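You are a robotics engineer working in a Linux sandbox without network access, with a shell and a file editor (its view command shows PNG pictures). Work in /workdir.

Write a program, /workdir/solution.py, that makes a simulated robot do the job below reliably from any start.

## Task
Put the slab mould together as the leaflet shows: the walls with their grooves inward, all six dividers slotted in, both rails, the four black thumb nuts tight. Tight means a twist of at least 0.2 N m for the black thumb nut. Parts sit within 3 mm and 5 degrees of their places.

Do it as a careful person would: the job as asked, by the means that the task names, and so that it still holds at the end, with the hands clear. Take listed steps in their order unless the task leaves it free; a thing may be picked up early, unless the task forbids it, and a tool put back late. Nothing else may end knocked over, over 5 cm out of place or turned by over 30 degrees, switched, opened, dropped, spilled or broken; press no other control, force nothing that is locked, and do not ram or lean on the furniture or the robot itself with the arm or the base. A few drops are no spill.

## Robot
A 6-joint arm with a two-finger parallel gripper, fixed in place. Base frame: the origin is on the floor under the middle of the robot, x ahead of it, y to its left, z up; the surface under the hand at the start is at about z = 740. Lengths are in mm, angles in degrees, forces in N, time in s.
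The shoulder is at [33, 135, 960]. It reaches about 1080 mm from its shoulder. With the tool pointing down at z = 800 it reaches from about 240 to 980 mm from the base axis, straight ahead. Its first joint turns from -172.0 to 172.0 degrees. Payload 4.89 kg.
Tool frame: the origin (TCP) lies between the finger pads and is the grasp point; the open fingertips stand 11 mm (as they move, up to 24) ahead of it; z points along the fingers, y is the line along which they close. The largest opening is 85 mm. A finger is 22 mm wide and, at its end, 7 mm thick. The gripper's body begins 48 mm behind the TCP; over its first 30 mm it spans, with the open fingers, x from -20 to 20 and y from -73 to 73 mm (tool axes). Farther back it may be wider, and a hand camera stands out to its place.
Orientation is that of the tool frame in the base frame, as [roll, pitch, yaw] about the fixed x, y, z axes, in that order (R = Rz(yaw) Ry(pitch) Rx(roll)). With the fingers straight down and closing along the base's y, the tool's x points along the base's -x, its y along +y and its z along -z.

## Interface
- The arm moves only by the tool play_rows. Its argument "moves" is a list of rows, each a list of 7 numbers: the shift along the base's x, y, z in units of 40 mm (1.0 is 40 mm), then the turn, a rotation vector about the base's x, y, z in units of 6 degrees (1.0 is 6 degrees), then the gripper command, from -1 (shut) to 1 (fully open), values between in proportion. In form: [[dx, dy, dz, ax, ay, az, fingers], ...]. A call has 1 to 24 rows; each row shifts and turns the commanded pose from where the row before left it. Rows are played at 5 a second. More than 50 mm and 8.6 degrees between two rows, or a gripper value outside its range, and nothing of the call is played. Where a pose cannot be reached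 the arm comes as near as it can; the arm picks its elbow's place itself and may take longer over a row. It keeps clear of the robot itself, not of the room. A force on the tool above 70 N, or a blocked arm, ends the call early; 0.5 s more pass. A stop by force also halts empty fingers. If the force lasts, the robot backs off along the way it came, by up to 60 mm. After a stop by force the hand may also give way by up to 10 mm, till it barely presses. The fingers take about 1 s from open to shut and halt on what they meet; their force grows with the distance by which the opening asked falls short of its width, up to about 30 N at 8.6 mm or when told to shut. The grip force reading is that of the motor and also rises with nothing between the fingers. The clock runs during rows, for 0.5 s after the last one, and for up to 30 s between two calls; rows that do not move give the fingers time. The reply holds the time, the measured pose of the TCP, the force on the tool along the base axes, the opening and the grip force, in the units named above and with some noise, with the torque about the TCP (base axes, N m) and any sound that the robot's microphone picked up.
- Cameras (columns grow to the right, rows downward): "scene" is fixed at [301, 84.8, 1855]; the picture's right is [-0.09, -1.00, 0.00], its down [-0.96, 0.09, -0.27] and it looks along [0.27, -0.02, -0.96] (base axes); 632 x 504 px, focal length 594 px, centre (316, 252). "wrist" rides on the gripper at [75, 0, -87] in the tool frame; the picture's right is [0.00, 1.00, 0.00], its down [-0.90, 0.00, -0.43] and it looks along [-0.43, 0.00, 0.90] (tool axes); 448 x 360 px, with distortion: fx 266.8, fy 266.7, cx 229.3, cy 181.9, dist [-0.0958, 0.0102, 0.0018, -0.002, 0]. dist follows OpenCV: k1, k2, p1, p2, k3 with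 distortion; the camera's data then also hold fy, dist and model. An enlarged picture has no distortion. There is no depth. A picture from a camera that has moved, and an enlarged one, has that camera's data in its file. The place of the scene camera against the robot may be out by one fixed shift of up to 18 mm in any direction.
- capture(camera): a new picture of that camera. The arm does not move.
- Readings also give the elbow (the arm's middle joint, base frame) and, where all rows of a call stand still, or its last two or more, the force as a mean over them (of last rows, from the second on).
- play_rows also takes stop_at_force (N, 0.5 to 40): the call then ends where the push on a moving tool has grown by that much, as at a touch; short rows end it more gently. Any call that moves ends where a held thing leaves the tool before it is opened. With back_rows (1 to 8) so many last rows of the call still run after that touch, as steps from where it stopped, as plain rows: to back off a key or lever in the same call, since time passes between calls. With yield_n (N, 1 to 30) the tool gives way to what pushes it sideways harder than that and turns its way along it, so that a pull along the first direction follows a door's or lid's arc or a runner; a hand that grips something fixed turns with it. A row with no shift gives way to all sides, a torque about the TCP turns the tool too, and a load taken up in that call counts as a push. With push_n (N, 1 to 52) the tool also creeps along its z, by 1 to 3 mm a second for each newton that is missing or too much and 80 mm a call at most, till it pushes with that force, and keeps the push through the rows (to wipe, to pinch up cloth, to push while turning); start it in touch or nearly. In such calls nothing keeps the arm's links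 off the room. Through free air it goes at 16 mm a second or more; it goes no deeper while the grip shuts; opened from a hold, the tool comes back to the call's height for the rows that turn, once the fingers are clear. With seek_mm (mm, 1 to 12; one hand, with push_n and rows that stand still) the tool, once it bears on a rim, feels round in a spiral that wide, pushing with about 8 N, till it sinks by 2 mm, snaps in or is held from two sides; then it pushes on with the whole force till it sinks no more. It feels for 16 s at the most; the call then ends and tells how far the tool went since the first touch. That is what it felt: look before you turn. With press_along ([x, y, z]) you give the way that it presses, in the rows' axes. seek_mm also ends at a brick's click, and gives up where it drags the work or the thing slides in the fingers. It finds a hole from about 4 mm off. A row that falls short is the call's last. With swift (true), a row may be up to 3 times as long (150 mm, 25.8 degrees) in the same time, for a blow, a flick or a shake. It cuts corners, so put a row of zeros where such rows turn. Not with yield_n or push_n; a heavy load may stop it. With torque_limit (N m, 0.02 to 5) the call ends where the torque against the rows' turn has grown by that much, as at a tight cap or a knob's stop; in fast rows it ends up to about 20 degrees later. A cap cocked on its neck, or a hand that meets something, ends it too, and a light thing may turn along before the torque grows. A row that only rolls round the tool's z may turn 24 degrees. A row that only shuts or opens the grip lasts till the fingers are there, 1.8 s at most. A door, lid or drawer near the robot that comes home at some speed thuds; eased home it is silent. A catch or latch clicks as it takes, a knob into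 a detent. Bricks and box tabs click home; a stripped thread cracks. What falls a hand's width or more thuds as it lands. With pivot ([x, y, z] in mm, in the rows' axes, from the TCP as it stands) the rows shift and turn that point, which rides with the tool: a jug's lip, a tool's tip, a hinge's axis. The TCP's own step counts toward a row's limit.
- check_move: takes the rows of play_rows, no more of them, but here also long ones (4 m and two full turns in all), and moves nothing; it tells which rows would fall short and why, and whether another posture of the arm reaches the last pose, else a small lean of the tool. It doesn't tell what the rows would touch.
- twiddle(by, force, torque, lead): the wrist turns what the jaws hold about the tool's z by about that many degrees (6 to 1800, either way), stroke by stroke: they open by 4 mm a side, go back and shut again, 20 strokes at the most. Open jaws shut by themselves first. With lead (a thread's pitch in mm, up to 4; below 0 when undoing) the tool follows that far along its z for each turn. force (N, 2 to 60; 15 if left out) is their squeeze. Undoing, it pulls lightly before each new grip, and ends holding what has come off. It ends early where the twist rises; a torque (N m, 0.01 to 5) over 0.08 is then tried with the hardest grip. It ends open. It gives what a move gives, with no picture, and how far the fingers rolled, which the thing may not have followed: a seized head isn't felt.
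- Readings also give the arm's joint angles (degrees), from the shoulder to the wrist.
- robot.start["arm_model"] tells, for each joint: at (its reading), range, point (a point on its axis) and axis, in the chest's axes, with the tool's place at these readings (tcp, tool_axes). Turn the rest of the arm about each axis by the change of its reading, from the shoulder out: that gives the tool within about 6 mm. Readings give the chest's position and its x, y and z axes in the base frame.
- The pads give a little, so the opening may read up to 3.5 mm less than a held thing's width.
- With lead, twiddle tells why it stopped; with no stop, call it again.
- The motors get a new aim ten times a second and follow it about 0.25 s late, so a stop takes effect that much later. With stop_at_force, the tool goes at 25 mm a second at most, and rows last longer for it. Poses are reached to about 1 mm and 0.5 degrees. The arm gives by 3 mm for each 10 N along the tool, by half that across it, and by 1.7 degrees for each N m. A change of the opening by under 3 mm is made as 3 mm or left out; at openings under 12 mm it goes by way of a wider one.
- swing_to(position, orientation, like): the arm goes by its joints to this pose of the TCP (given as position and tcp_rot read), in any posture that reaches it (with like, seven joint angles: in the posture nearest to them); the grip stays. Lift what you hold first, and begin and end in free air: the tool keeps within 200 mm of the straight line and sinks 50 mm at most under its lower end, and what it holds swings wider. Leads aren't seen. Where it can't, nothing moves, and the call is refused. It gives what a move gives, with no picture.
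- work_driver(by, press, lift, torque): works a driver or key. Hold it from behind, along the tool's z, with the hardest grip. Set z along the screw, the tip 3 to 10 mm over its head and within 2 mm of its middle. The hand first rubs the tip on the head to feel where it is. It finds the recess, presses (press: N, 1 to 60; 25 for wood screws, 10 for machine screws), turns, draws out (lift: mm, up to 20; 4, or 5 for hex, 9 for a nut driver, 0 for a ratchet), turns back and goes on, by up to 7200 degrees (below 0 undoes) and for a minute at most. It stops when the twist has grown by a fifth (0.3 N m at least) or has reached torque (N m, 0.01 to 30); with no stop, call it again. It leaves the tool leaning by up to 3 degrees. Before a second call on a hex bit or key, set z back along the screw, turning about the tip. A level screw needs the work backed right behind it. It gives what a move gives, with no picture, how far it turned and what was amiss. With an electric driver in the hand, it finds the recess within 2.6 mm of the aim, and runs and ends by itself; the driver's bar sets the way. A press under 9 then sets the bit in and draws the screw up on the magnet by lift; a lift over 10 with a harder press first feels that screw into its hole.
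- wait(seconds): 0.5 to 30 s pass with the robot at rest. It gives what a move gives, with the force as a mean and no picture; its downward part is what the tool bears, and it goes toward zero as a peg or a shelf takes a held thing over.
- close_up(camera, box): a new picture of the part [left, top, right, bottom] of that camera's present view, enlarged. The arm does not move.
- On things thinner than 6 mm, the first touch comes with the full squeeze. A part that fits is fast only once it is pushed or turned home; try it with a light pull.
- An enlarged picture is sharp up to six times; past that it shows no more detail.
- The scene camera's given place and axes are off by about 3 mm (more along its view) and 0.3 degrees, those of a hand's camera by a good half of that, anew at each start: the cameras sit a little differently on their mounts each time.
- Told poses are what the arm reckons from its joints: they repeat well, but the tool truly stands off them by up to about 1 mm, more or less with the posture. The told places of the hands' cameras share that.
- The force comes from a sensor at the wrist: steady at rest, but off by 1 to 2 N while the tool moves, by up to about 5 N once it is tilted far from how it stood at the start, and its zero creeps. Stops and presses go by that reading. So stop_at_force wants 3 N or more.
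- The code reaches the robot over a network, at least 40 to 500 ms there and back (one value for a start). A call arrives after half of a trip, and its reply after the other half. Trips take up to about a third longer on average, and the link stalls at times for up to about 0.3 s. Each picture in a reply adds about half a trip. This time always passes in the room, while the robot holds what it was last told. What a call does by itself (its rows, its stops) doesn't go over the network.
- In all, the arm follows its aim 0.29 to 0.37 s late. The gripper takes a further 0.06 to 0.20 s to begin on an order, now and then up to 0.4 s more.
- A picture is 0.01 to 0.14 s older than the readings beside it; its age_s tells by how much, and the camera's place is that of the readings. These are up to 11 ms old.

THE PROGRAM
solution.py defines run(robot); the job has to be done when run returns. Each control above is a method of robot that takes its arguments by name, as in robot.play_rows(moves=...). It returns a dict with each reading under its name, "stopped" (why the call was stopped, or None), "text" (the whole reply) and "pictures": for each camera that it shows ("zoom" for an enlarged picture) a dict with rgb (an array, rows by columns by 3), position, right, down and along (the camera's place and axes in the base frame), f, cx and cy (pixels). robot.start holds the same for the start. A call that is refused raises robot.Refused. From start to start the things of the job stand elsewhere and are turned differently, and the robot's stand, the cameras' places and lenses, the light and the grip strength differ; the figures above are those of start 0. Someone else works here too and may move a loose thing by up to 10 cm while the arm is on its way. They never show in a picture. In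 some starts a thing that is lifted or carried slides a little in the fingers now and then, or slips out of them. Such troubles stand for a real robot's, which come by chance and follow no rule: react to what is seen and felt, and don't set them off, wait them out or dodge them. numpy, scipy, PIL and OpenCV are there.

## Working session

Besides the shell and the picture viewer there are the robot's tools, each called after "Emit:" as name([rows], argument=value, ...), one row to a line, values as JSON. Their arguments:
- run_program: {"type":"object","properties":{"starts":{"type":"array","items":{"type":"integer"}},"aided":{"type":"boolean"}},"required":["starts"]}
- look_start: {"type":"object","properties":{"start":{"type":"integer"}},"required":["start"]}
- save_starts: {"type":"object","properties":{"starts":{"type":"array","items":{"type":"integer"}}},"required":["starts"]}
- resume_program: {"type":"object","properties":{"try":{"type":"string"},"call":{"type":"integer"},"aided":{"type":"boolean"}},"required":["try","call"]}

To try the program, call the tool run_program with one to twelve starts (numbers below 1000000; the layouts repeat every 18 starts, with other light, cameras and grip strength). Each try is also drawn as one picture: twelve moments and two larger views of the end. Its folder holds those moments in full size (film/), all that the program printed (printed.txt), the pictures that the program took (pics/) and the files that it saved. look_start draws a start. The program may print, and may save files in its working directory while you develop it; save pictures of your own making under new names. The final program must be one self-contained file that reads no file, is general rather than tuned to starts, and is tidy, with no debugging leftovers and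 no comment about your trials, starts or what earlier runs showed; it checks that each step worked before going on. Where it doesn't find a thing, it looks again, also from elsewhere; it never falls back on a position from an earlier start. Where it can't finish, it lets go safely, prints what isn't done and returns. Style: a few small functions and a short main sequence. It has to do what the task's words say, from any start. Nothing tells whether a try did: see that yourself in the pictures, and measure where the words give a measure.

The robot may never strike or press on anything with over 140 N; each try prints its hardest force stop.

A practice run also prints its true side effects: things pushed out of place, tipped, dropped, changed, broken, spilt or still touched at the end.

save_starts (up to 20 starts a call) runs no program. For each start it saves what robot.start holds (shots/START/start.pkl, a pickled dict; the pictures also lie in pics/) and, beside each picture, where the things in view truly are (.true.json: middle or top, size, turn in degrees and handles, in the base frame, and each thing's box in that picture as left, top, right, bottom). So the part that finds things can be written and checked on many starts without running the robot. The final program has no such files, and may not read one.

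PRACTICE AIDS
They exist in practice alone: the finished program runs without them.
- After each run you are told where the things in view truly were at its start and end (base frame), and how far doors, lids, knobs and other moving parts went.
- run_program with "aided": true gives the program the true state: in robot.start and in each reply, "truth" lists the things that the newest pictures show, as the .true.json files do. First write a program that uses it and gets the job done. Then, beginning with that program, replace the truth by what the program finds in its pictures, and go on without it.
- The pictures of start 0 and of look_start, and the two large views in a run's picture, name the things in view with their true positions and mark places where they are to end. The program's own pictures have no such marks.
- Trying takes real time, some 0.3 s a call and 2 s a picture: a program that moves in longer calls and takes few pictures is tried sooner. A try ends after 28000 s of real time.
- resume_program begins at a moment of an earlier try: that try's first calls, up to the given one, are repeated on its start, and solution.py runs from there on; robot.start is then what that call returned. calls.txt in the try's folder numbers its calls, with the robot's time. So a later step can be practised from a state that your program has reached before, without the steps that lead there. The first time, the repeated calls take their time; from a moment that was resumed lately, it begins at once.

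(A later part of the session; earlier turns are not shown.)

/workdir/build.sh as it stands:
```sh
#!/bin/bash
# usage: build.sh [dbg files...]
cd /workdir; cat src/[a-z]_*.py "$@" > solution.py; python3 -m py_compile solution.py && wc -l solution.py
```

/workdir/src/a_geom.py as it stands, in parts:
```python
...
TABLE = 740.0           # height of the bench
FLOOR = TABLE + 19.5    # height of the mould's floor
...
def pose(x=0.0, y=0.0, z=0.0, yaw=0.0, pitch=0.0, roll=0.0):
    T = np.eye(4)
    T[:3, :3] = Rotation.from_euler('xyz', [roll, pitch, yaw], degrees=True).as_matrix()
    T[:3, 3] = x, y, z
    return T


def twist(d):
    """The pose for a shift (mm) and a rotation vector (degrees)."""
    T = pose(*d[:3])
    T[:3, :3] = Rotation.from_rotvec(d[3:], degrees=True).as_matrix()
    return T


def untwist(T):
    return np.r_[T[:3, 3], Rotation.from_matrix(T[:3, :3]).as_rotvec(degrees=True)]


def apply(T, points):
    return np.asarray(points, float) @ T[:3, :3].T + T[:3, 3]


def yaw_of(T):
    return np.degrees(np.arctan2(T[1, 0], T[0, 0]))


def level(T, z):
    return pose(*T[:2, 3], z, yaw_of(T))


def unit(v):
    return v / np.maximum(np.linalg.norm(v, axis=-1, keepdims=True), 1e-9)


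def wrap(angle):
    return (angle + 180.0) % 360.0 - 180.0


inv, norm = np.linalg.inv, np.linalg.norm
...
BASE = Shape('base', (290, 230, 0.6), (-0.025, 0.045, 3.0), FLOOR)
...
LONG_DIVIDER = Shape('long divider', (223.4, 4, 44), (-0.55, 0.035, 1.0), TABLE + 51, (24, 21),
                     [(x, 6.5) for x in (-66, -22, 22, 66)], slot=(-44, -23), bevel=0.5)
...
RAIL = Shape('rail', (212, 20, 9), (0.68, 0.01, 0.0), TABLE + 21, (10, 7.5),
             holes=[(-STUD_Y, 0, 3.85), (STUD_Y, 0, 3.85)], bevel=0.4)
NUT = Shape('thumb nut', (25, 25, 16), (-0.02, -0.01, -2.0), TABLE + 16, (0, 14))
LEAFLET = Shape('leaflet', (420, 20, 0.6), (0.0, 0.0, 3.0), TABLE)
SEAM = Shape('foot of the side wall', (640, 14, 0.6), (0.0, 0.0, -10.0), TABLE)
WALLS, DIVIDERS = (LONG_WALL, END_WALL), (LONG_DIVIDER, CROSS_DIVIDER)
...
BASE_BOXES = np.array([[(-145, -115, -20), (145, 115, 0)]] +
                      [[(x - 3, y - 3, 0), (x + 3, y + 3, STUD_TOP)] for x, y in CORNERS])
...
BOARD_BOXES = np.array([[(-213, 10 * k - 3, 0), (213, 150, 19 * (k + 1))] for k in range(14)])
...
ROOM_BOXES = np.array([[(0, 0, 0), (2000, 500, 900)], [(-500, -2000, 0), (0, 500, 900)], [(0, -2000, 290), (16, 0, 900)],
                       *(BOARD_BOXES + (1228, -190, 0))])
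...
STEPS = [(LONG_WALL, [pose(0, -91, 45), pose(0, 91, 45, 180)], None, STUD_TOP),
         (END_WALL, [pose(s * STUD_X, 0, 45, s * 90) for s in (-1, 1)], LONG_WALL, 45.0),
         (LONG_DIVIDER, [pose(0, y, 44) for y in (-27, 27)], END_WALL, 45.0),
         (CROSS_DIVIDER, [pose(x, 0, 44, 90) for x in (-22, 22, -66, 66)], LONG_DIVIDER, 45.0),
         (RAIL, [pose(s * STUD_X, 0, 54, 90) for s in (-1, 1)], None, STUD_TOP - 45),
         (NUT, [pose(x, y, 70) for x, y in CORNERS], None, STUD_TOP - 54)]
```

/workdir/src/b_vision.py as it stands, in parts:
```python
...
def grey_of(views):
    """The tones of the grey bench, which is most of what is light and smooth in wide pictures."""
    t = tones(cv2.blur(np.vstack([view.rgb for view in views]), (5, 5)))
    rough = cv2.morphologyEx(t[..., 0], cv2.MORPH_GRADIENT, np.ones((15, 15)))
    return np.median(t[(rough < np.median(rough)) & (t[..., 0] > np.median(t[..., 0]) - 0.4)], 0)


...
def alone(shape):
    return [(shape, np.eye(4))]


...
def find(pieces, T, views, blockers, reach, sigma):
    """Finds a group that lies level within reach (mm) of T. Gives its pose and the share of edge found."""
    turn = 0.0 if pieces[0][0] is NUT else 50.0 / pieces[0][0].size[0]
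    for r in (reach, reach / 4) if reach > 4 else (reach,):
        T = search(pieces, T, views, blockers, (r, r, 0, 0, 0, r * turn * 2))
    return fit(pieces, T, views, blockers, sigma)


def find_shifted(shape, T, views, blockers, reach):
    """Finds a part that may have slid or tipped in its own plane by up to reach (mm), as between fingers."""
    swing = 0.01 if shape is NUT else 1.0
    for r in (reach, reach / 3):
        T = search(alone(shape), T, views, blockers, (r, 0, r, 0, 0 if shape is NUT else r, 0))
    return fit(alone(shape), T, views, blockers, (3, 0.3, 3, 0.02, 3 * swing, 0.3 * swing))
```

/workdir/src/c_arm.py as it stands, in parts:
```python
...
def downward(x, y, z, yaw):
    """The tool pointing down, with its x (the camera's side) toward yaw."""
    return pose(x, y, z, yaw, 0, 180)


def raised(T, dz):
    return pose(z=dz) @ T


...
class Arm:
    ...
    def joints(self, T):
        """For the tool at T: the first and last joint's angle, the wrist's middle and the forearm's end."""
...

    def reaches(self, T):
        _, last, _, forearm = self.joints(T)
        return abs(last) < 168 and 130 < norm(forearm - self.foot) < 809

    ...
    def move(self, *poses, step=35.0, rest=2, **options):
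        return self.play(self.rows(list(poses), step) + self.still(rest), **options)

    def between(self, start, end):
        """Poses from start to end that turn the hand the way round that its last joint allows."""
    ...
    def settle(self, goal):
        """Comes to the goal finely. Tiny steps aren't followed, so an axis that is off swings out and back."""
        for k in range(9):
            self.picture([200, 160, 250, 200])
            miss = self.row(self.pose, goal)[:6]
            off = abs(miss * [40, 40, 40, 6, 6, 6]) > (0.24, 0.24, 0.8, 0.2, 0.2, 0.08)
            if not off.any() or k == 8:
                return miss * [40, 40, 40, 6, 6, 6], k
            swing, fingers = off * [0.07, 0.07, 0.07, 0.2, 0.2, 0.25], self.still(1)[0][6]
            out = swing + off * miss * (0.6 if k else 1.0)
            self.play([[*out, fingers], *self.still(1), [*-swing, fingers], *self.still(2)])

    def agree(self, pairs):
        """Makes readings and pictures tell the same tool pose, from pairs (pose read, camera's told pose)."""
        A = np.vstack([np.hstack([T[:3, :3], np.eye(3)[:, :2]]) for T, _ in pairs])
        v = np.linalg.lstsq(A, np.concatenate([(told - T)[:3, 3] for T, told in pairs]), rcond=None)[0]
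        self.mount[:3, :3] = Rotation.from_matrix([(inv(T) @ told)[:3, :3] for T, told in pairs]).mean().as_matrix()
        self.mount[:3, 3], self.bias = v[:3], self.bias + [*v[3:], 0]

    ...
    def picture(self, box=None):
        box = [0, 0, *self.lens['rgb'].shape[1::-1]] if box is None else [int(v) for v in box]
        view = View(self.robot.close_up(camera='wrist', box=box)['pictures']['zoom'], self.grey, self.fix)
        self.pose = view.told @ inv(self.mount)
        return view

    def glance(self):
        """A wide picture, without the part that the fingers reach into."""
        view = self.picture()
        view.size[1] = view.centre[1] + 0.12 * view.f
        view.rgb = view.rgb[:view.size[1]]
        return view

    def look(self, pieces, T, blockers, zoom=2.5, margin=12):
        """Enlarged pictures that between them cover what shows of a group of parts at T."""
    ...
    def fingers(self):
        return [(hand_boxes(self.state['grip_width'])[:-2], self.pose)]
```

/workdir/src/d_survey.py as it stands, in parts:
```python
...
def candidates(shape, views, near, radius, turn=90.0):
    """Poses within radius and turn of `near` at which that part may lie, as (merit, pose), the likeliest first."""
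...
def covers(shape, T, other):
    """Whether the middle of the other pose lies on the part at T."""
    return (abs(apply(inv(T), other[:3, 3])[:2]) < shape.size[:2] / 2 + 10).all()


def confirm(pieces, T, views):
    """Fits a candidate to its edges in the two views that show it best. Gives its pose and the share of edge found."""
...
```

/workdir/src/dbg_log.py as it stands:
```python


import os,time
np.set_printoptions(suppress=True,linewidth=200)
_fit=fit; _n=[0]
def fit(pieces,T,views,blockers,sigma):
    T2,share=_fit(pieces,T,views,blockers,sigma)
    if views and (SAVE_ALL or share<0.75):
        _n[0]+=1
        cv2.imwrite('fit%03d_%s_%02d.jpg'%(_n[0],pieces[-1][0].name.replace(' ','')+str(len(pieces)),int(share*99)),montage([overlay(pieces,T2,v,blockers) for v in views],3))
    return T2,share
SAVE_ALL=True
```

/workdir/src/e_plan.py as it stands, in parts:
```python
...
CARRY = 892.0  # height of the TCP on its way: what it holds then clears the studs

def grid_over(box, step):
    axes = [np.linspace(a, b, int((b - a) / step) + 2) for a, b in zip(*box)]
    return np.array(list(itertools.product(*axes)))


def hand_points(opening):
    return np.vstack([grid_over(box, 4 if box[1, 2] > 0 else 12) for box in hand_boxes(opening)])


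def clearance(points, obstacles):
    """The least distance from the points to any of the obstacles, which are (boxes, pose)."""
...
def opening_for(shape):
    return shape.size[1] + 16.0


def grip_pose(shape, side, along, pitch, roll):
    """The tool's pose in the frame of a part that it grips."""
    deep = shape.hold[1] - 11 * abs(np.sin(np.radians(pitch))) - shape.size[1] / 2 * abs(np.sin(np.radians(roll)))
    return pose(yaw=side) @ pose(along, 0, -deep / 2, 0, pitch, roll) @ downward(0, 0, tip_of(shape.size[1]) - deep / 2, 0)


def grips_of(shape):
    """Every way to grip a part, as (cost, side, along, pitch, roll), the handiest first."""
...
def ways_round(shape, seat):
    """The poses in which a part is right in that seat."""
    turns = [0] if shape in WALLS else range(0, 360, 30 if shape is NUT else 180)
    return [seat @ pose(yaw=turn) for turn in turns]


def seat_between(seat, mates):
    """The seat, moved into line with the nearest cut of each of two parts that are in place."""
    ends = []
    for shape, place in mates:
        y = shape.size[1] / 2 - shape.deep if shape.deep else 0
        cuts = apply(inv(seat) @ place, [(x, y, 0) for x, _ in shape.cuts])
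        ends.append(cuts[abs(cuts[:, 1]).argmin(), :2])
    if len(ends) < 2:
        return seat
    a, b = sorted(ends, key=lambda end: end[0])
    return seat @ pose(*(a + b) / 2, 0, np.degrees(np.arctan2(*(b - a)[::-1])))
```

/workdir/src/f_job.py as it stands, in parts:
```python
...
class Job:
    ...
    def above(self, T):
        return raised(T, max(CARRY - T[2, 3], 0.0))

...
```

```bash
cd /workdir
cp src/f_job.py tmp/f_job_old.py; cat > src/f_bench.py <<'EOF'


# ---------------------------------------------------------------- what is where

class Trouble(Exception):
    """A step went wrong in a way that calls for another look."""


class Bench:
    """Keeps track of the things on the bench, and takes the hand among them."""

    def __init__(self, robot):
        self.arm = Arm(robot)
        self.room = self.board = self.base = self.plane = None
        self.loose, self.placed, self.held, self.sweeps = [], [], None, 0

    def obstacles(self):
        return ([(BASE_BOXES, self.base), (BOARD_BOXES, self.board), (ROOM_BOXES, self.room)] +
                [(shape.boxes, self.base @ place) for shape, place in self.placed] +
                [(shape.boxes, T) for shape, T in self.loose])

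    def lane(self, T):
        """T, drawn in until a long part can be turned there without meeting the leaflet or the side wall."""
        forward = max(0.0, 135.0 + apply(inv(self.board), T[:3, 3])[1])
        inward = max(0.0, 175.0 - apply(inv(self.room), T[:3, 3])[0])
        return pose(*(inward * self.room[:3, 0] - forward * self.board[:3, 1])) @ T

    def travel(self, goal):
        arm = self.arm
        start, end = self.lane(above(arm.pose)), self.lane(goal)
        if not arm.move(above(arm.pose), start, *arm.between(start, end), goal, rest=3):
            raise Trouble('the arm was stopped on its way: %s' % arm.state['stopped'])

    def find_leaflet(self):
        """Looks out over the bench for the leaflet, which tells how the bench runs and where its back is."""
        arm, views = self.arm, []
        arm.move(raised(arm.pose, 1080 - arm.pose[2, 3]), rest=0)
        for bearings in ((-45, -15, 15), (0, -30, -60)):
            for bearing in bearings:
                goal = pose(*arm.foot[:2], 0, bearing) @ pose(430, 0, 1080, 0, -28) @ downward(0, 0, 0, 180)
                arm.move(*arm.between(arm.pose, goal), rest=3)
                views.append(arm.glance())
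            arm.grey[:] = grey_of(views)
            for merit, T in candidates(LEAFLET, views, pose(*(arm.foot + (700, -200, 0)), -100), 500, 70):
                if merit > 0.6 and apply(inv(T), arm.foot)[1] < -450:
                    self.board = T @ pose(0, -LEAFLET.size[1] / 2)
                    self.room = self.board @ pose(-490, 190)
                    return
        raise Trouble('the leaflet does not show')

    def view_from_above(self, spot, turn):
        """A wide picture of that spot, from as nearly above it as the arm's reach and the room allow."""
        arm, back = self.arm, bearing_of(apply(self.board, (50, -470, 0)) - spot)
        for lean in range(0, 51, 5):
            T = pose(*spot[:2], TABLE, back, lean) @ downward(0, 0, 280, yaw_of(self.board) + turn - back)
            if arm.reaches(T) and np.allclose(self.lane(T), T):
                self.travel(T)
                return [arm.glance()]
        return []

    def sweep(self):
        """Wide pictures of the whole workplace, out along its back and home along its front; each time from new places."""
        shift, self.sweeps = (0, 40, -30)[self.sweeps % 3], self.sweeps + 1
        xs = np.arange(-460, 500, 135) + shift
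        stops = [(x, -80 + shift, 0) for x in xs] + [(x, -370 - shift, 180) for x in xs[::-1]]
        return [view for x, y, turn in stops for view in self.view_from_above(apply(self.board, (x, y, 0)), turn)]

    def find_side_wall(self, views):
        for merit, T in candidates(SEAM, views, self.board @ pose(-580, -200, 0, -90), 120, 8):
            if merit > 1.5:
                seam = T @ pose(0, -2, 0, 90)
                self.room = seam @ pose(0, apply(inv(seam), self.board[:3, 3])[1] + 190)
                return

    def find_base(self, views):
        near = self.board @ pose(0, -280) if self.base is None else self.base
        for _, T in candidates(BASE, views, near, 400)[:4]:
            T, share = confirm(alone(BASE) + self.placed, T, views)
            if share > 0.55:
                self.base = level(T, FLOOR)
                return True
        return False

    def find_parts(self, views):
        """Lists the parts that still lie loose."""
        self.loose = []
        for shape, seats, *_ in STEPS:
            wanted = len(seats) - [kind for kind, _ in self.placed].count(shape) - (shape is self.held)
            for _, T in candidates(shape, views, self.board @ pose(0, -200), 660) if wanted else ():
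                if wanted and not any(covers(kind, K, T) for kind, K in self.loose + [(BASE, self.base)]):
                    T, share = confirm(alone(shape), T, views)
                    if share > (0.7 if shape is NUT else 0.6):
                        self.loose.append((shape, T))
                        wanted -= 1
            if wanted: print('  MISSING', wanted, shape.name)  # dbg

    def calibrate(self):
        """Finds how the hand camera truly sits, from views of the base that have to agree."""
        arm, corners, shots, pairs = self.arm, grid_over(BASE.boxes[0], 999)[1::2], [], []
        for turn, aside in ((-130, 0), (-70, -60), (0, 60), (0, -60), (70, 60), (130, 0)):
            yaw = bearing_of(arm.foot - self.base[:3, 3]) + turn
            self.travel(downward(*self.base[:2, 3], 985, yaw) @ pose(65, aside))
            read = arm.pose
            views = arm.look(alone(BASE), self.base, arm.fingers(), margin=20)
            pairs.append((read, views[0].told))
            T, share = find(alone(BASE), self.base, views, arm.fingers(), 8.0, (9, 9, 9, 1, 1, 3))
            if share > 0.6:
                shots.append((views[0].told, apply(inv(views[0].pose) @ T, corners)))

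        def misses(v):
            rows = [v[:6] / [3, 3, 3, 0.3, 0.3, 0.3] * 0.1, v[8:9] * 10]
            for told, seen in shots:
                p = apply(inv(told @ twist(v[:6])) @ self.base @ twist(v[6:]), corners)
                rows.append(((p[:, :2] / p[:, 2:] - seen[:, :2] / seen[:, 2:]) * seen[:, 2:]).ravel())
            return np.concatenate(rows)

        while len(shots) >= 4:
            v = least_squares(misses, np.zeros(12), loss='soft_l1', f_scale=0.3).x
            worst = abs(misses(v)[7:]).reshape(len(shots), -1).max(1)
            print('fix', v.round(2), worst.round(2))  # dbg
            if worst.max() < 0.8:
                arm.fix[:] = twist(v[:6])
                self.base = self.plane = self.base @ twist(v[6:])
                arm.agree(pairs)
                return True
            del shots[worst.argmax()]
        return False

    def survey(self):
        """Finds everything anew."""
        if self.board is None:
            self.find_leaflet()
        for _ in range(3):
            views = self.sweep()
            if self.plane is None:
                self.find_side_wall(views)
            if self.find_base(views) and (self.plane is not None or self.calibrate()):
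                self.find_parts(views)
                return views
        raise Trouble('the base does not show')

    def sight_mould(self, blockers, kinds=(), everything=False):
        """Finds the base from where the hand stands, by its own edges and those of the given kinds of parts."""
        pieces = alone(BASE) + [part for part in self.placed if part[0] in kinds]
        views = self.arm.look(alone(BASE) + self.placed if everything else pieces, self.base, blockers)
        blockers = blockers + [(s.boxes, self.base @ place) for s, place in self.placed if s not in kinds]
        T = self.plane @ level(inv(self.plane) @ self.base, 0)
        T, share = find(pieces, T, views, blockers, 4.0, (2, 2, 0.3 if everything else 0.04, 0.01, 0.01, 1))
        print('  mould', untwist(inv(self.base) @ T).round(2), round(share, 2), len(views))  # dbg
        if share < 0.55:
            raise Trouble('the mould is not where it was')
        self.base = T
        return views

    def inspect(self):
        """Measures where each part sits on the base; one that isn't down in its seat counts as loose again."""
        arm, home = self.arm, bearing_of(self.arm.foot - self.base[:3, 3])
        yaw = min((yaw_of(self.base) + k for k in (-90, 90)), key=lambda a: abs(wrap(a - home)))
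        self.travel(downward(*self.base[:2, 3], 995, yaw) @ pose(25))
        views, seated = self.sight_mould(arm.fingers(), everything=True), []
        for shape, place in self.placed:
            blockers = arm.fingers() + [(s.boxes, self.base @ p) for s, p in self.placed if p is not place]
            T, share = find(alone(shape), self.base @ place, views, blockers, 1.5, (0.5, 0.5, 0.02, 0.02, 0.01, 0.3))
            seated.append((shape, inv(self.base) @ T))
            if place is self.placed[-1][1] or len(self.placed) in (12, 16):  # dbg
                F, better = fit(alone(shape), T, views, blockers, (1, 1, 3, 0.02, 3, 0.3))  # dbg
                print('  seen', shape.name, seated[-1][1][:3, 3].round(2), yaw_of(seated[-1][1]).round(2), round(share, 2), untwist(inv(T) @ F).round(1), round(better, 2))  # dbg
        self.placed = seated
EOF
git init -q 2>/dev/null; rm -f src/f_job.py; cat > src/g_job.py <<'EOF'


# ---------------------------------------------------------------- taking and fitting

class Job(Bench):
    """held is the kind of part in the fingers, grip its pose in the tool's frame, and home where it came from."""

    grip = home = None

    def choose_grip(self, shape, T, seat):
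        """The handiest grip that has room. Gives the tool's pose, the part's pose in it, and whether it can be seated."""
        arm, points, obstacles = self.arm, hand_points(opening_for(shape)), self.obstacles()
        goals, best = ways_round(shape, self.base @ seat), (np.inf, None)
        for cost, side, along, pitch, roll in grips_of(shape):
            if cost >= best[0]:
                break
            tool, grip = T @ grip_pose(shape, side, along, pitch, roll), inv(grip_pose(shape, side, along, pitch, 0))
            if arm.reaches(tool) and arm.reaches(above(tool)):
                room = min(clearance(apply(tool, points), obstacles), clearance(arm.wrist(tool), obstacles) - 45,
                           clearance(arm.wrist(above(tool)), obstacles) - 45)
                handy = any(arm.reaches(goal @ inv(grip)) for goal in goals) and (
                    shape not in WALLS or (abs(pitch) <= 12 and abs(along - shape.hold[0]) <= 20))
                cost += 5 * (not handy) + max(0, 6 - room) + abs(arm.joints(tool)[1]) / 1000
                if room > 1.5 and cost < best[0]:
                    best = cost, (tool, grip, handy)
                    note = side, along, pitch, roll, round(room, 1), handy  # dbg
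        if best[1] is None:
            raise Trouble('there is no way to grip the %s' % shape.name)
        print('  grip', *note)  # dbg
        return best[1]

    def sight_loose(self, shape, T):
        """Finds a loose part closely from where the hand stands, and for a wall which side its grooves are on."""
        arm, sigma = self.arm, (5, 5, 0.05, 0.1, 0.1, 0.01) if shape is NUT else (5, 5, 0.4, 0.1, 0.1, 3)
        blockers = arm.fingers() + [(kind.boxes, K) for kind, K in self.loose if K is not T]
        views = arm.look(alone(shape), T, blockers, margin=20)
        fits = [find(alone(shape), T @ pose(yaw=turn), views, blockers, 8.0, sigma)
                for turn in ((0, 180) if shape in WALLS else (0,))]
        found, share = max(fits, key=lambda one: one[1])
        print('  loose', untwist(inv(T) @ found).round(2), [round(float(s), 2) for _, s in fits], len(views))  # dbg
        if share < 0.6:
            raise Trouble('the %s is not where it was' % shape.name)
        return found

    def sight_held(self):
        """Finds how the part sits in the fingers; says whether it has slid."""
        arm, shape, blockers = self.arm, self.held, self.arm.fingers()
        if not self.holding():
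            raise Trouble('the %s is not in the fingers' % shape.name)
        views = arm.look(alone(shape), arm.pose @ self.grip, blockers, margin=25)
        was = arm.pose @ self.grip
        firm, share = fit(alone(shape), was, views, blockers, (1, 0.3, 0.02, 0.02, 0.01, 0.003 if shape is NUT else 0.3))
        free, better = find_shifted(shape, was @ pose(z=-5), views, blockers, 10.0)
        print('  held', untwist(inv(was) @ firm).round(2), round(share, 2), untwist(inv(was) @ free).round(2), round(better, 2), arm.state['grip_width'], arm.state['clock'])  # dbg
        if max(share, better) < 0.5:
            raise Trouble('the %s does not show in the fingers' % shape.name)
        slid = abs(untwist(inv(was) @ free) * [1, 0, 1, 0, 1.5, 0]).max() > 2 and better > share - 0.02
        self.grip = inv(arm.pose) @ (free if slid else firm)
        return slid

    def holding(self):
        if self.held and abs(self.arm.state['grip_width'] + 1.0 - self.held.size[1]) > 3.0:
            return False
        return self.held is not None

    def pick(self, shape, seat):
        """Lifts the nearest loose part of that kind; says whether it can be seated as it is held."""
        arm, places = self.arm, [k for k, (kind, _) in enumerate(self.loose) if kind is shape]
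        if not places:
            raise Trouble('no %s is to be seen' % shape.name)
        index = min(places, key=lambda k: norm((self.loose[k][1] - self.base)[:2, 3]))
        arm.opening = opening_for(shape)
        self.travel(above(self.choose_grip(shape, self.loose[index][1], seat)[0]))
        T = self.sight_loose(*self.loose[index])
        self.loose[index] = shape, T
        tool, grip, handy = self.choose_grip(shape, T, seat)
        if norm(untwist(inv(arm.pose) @ tool)[3:]) > 15:
            self.travel(above(tool))
        arm.move(above(tool), raised(tool, shape.hold[1] + 12))
        if not arm.move(tool, step=4.0, stop_at_force=5):
            raise Trouble('the fingers met something')
        arm.locate()
        off = untwist(inv(tool @ grip) @ arm.pose @ grip)
        self.held, self.grip, self.home = shape, grip @ inv(twist(off * [1, 0, 1, 0, 1, 0])), T
        arm.grip(0.0)
        print('  closed', arm.state['grip_width'], arm.state['force'], arm.state['grasp_force'], off.round(2))  # dbg
        if not self.holding():
            self.release()
            raise Trouble('the fingers missed the %s' % shape.name)
        del self.loose[index]
        arm.move(raised(tool, 30), step=10.0, rest=0)
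        return handy

    def release(self):
        arm, shape, self.held = self.arm, self.held, None
        arm.grip(opening_for(shape) - 4)
        arm.move(raised(arm.pose, shape.hold[1] + 8), step=12.0, rest=0)

    def put_down(self, spot):
        """Stands the held part at that pose, or the other way round there."""
        arm = self.arm
        spot = min((spot, spot @ pose(yaw=180)), key=lambda T: abs(arm.joints(T @ inv(self.grip))[1]))
        self.travel(above(spot @ inv(self.grip)))
        self.sight_held()
        arm.move(raised(spot @ inv(self.grip), 25))
        arm.move(raised(spot @ inv(self.grip), -1), step=2.0, stop_at_force=4)
        self.loose.append((self.held, level(arm.pose @ self.grip, spot[2, 3])))
        self.release()

    def aim(self, seat, slide):
        """Holds the part just over its seat. Gives the tool's pose for the seated part."""
        arm, inward = self.arm, -unit(self.base[:3, :2] @ seat[:2, 3])
        tool = self.base @ seat @ inv(self.grip)
        self.travel(above(pose(*(35 * inward - 30 * tool[:3, 0])) @ tool))
        self.sight_held()
        arm.move(above(pose(*(25 * inward + 25 * tool[:3, 0])) @ tool), rest=3)
        self.sight_mould(arm.fingers() + [(self.held.boxes, arm.pose @ self.grip)], WALLS + (LONG_DIVIDER, RAIL))
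        for _ in range(4):
            tool = self.base @ seat @ inv(self.grip)
            arm.move(raised(tool, max(slide + 20, arm.pose[2, 3] - tool[2, 3])), rest=0)
            arm.move(raised(tool, slide + 4), step=5.0, stop_at_force=5)
            print('  settle', *[np.round(v, 2) for v in arm.settle(raised(tool, slide + 4))])
            grip = self.grip
            if not self.sight_held():
                self.grip = grip
                return tool
        raise Trouble('the %s keeps sliding in the fingers' % self.held.name)

    def lower(self, tool):
        """Slides the held part down until the tool is at that pose; says whether it got there."""
        arm = self.arm
        left = arm.pose[2, 3] - tool[2, 3]
        for way, step in ((10.0, 1.0), (left - 9.0, 3.0)):
            ok = arm.move(raised(arm.pose, -way), step=step, rest=0, stop_at_force=6)
            print('  lower', ok, untwist(arm.pose @ inv(tool))[3:].round(2), (arm.pose - tool)[:3, 3].round(2), arm.state['force'], arm.state['torque'])  # dbg
            if not ok:
                break
        return arm.pose[2, 3] - tool[2, 3] < 0.5 * left

    def screw(self, tool):
        """Sets the held nut on its stud and turns it down until it is tight."""
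        arm = self.arm
        arm.move(raised(arm.pose, -15), step=1.0, rest=0, stop_at_force=4)
        print('  touch', untwist(inv(tool) @ arm.pose).round(2), arm.state['force'])  # dbg
        if arm.pose[2, 3] - tool[2, 3] > 10:
            return False
        for _ in range(8):
            reply = arm.robot.twiddle(by=1800, lead=1.0, torque=0.35)
            arm.read(reply)
            print('  twiddle', untwist(inv(tool) @ arm.pose).round(2), reply['stopped'], reply['fingers rolled'], reply['strokes'], reply['torque'])  # dbg
            if reply['stopped']:
                break
        return True

    def fit_part(self, shape, seat, mate, slide):
        """Takes a part of that kind, unless it is held already, and puts it into the seat."""
        arm = self.arm
        if not self.held and not self.pick(shape, seat):
            self.put_down(self.base @ pose(z=shape.size[2]))
            self.pick(shape, seat)
        seat = seat_between(seat, [part for part in self.placed if part[0] is mate])
        seat = min(ways_round(shape, seat), key=lambda way: abs(arm.joints(self.base @ way @ inv(self.grip))[1]))
        for _ in range(3):
            tool = self.aim(seat, slide)
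            if self.screw(tool) if shape is NUT else self.lower(tool):
                self.placed.append((shape, seat))
                self.release()
                return self.inspect()
        raise Trouble('the %s does not go in' % shape.name)

    def insist(self, shape, seat, mate, slide):
        """Fills one seat, with a new look at everything after each setback."""
        count = len(self.placed)
        for _ in range(4):
            try:
                return self.fit_part(shape, seat, mate, slide) if len(self.placed) == count else self.inspect()
            except Trouble as trouble:
                print('Looking again:', trouble)
                if not self.holding():
                    self.held = None
                    self.arm.opening = 85.0
                self.survey()
        raise Trouble('the %s could not be fitted' % shape.name)


def run(robot):
    job = Job(robot)
    job.survey()
    for shape, seats, mate, slide in STEPS:
        for k, seat in enumerate(seats):
            print(shape.name, k, job.arm.state['clock'])  # dbg
            job.insist(shape, seat, mate, slide)
EOF
python3 - <<'EOF'
s=open('src/a_geom.py').read()
s=s.replace('''def yaw_of(T):
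    return np.degrees(np.arctan2(T[1, 0], T[0, 0]))
''','''def bearing_of(v):
    return np.degrees(np.arctan2(v[1], v[0]))


def yaw_of(T):
    return bearing_of(T[:2, 0])
''')
open('src/a_geom.py','w').write(s)
s=open('src/e_plan.py').read()
s=s.replace('''def grid_over''','''def above(T):
    return raised(T, max(CARRY - T[2, 3], 0.0))


def grid_over''',1)
s=s.replace("return seat @ pose(*(a + b) / 2, 0, np.degrees(np.arctan2(*(b - a)[::-1])))","return seat @ pose(*(a + b) / 2, 0, bearing_of(b - a))")
open('src/e_plan.py','w').write(s)
s=open('src/c_arm.py').read()
s=s.replace('''    def reaches(self''','''    def wrist(self, T):
        """Points along the middle of the wrist's three housings."""
        _, _, wrist, forearm = self.joints(T)
        return np.vstack([np.linspace(apply(T, (0, 0, -150)), apply(T, (0, 0, -260)), 4), np.linspace(wrist, forearm, 5)])

    def reaches(self''',1)
s=s.replace("            self.picture([200, 160, 250, 200])\n","            self.locate()\n")
s=s.replace('''    def glance(self''','''    def locate(self):
        """A picture tells the hand's pose more finely than a move's readings do."""
        self.picture([200, 160, 250, 200])

    def glance(self''',1)
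open('src/c_arm.py','w').write(s)
EOF
cat > src/dbg_nonut.py <<'EOF'


del STEPS[-1]
EOF
sed -i 's/SAVE_ALL=True/SAVE_ALL=False/; s/if views and (SAVE_ALL or share<0.75)/if views and views[0].f>300 and (SAVE_ALL or share<0.7)/' src/dbg_log.py
cat >> src/dbg_log.py <<'EOF'
import sys,builtins
_log=open('log.txt','w')
def print(*a):
    builtins.print(*a,file=_log,flush=True)
    if not str(a[0]).startswith((' ','fix','long','end','cross','rail','thumb')): builtins.print(*a)
EOF
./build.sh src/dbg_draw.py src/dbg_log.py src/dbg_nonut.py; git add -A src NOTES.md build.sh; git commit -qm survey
```

```text
1051 solution.py
bash: git: command not found
bash: git: command not found
```

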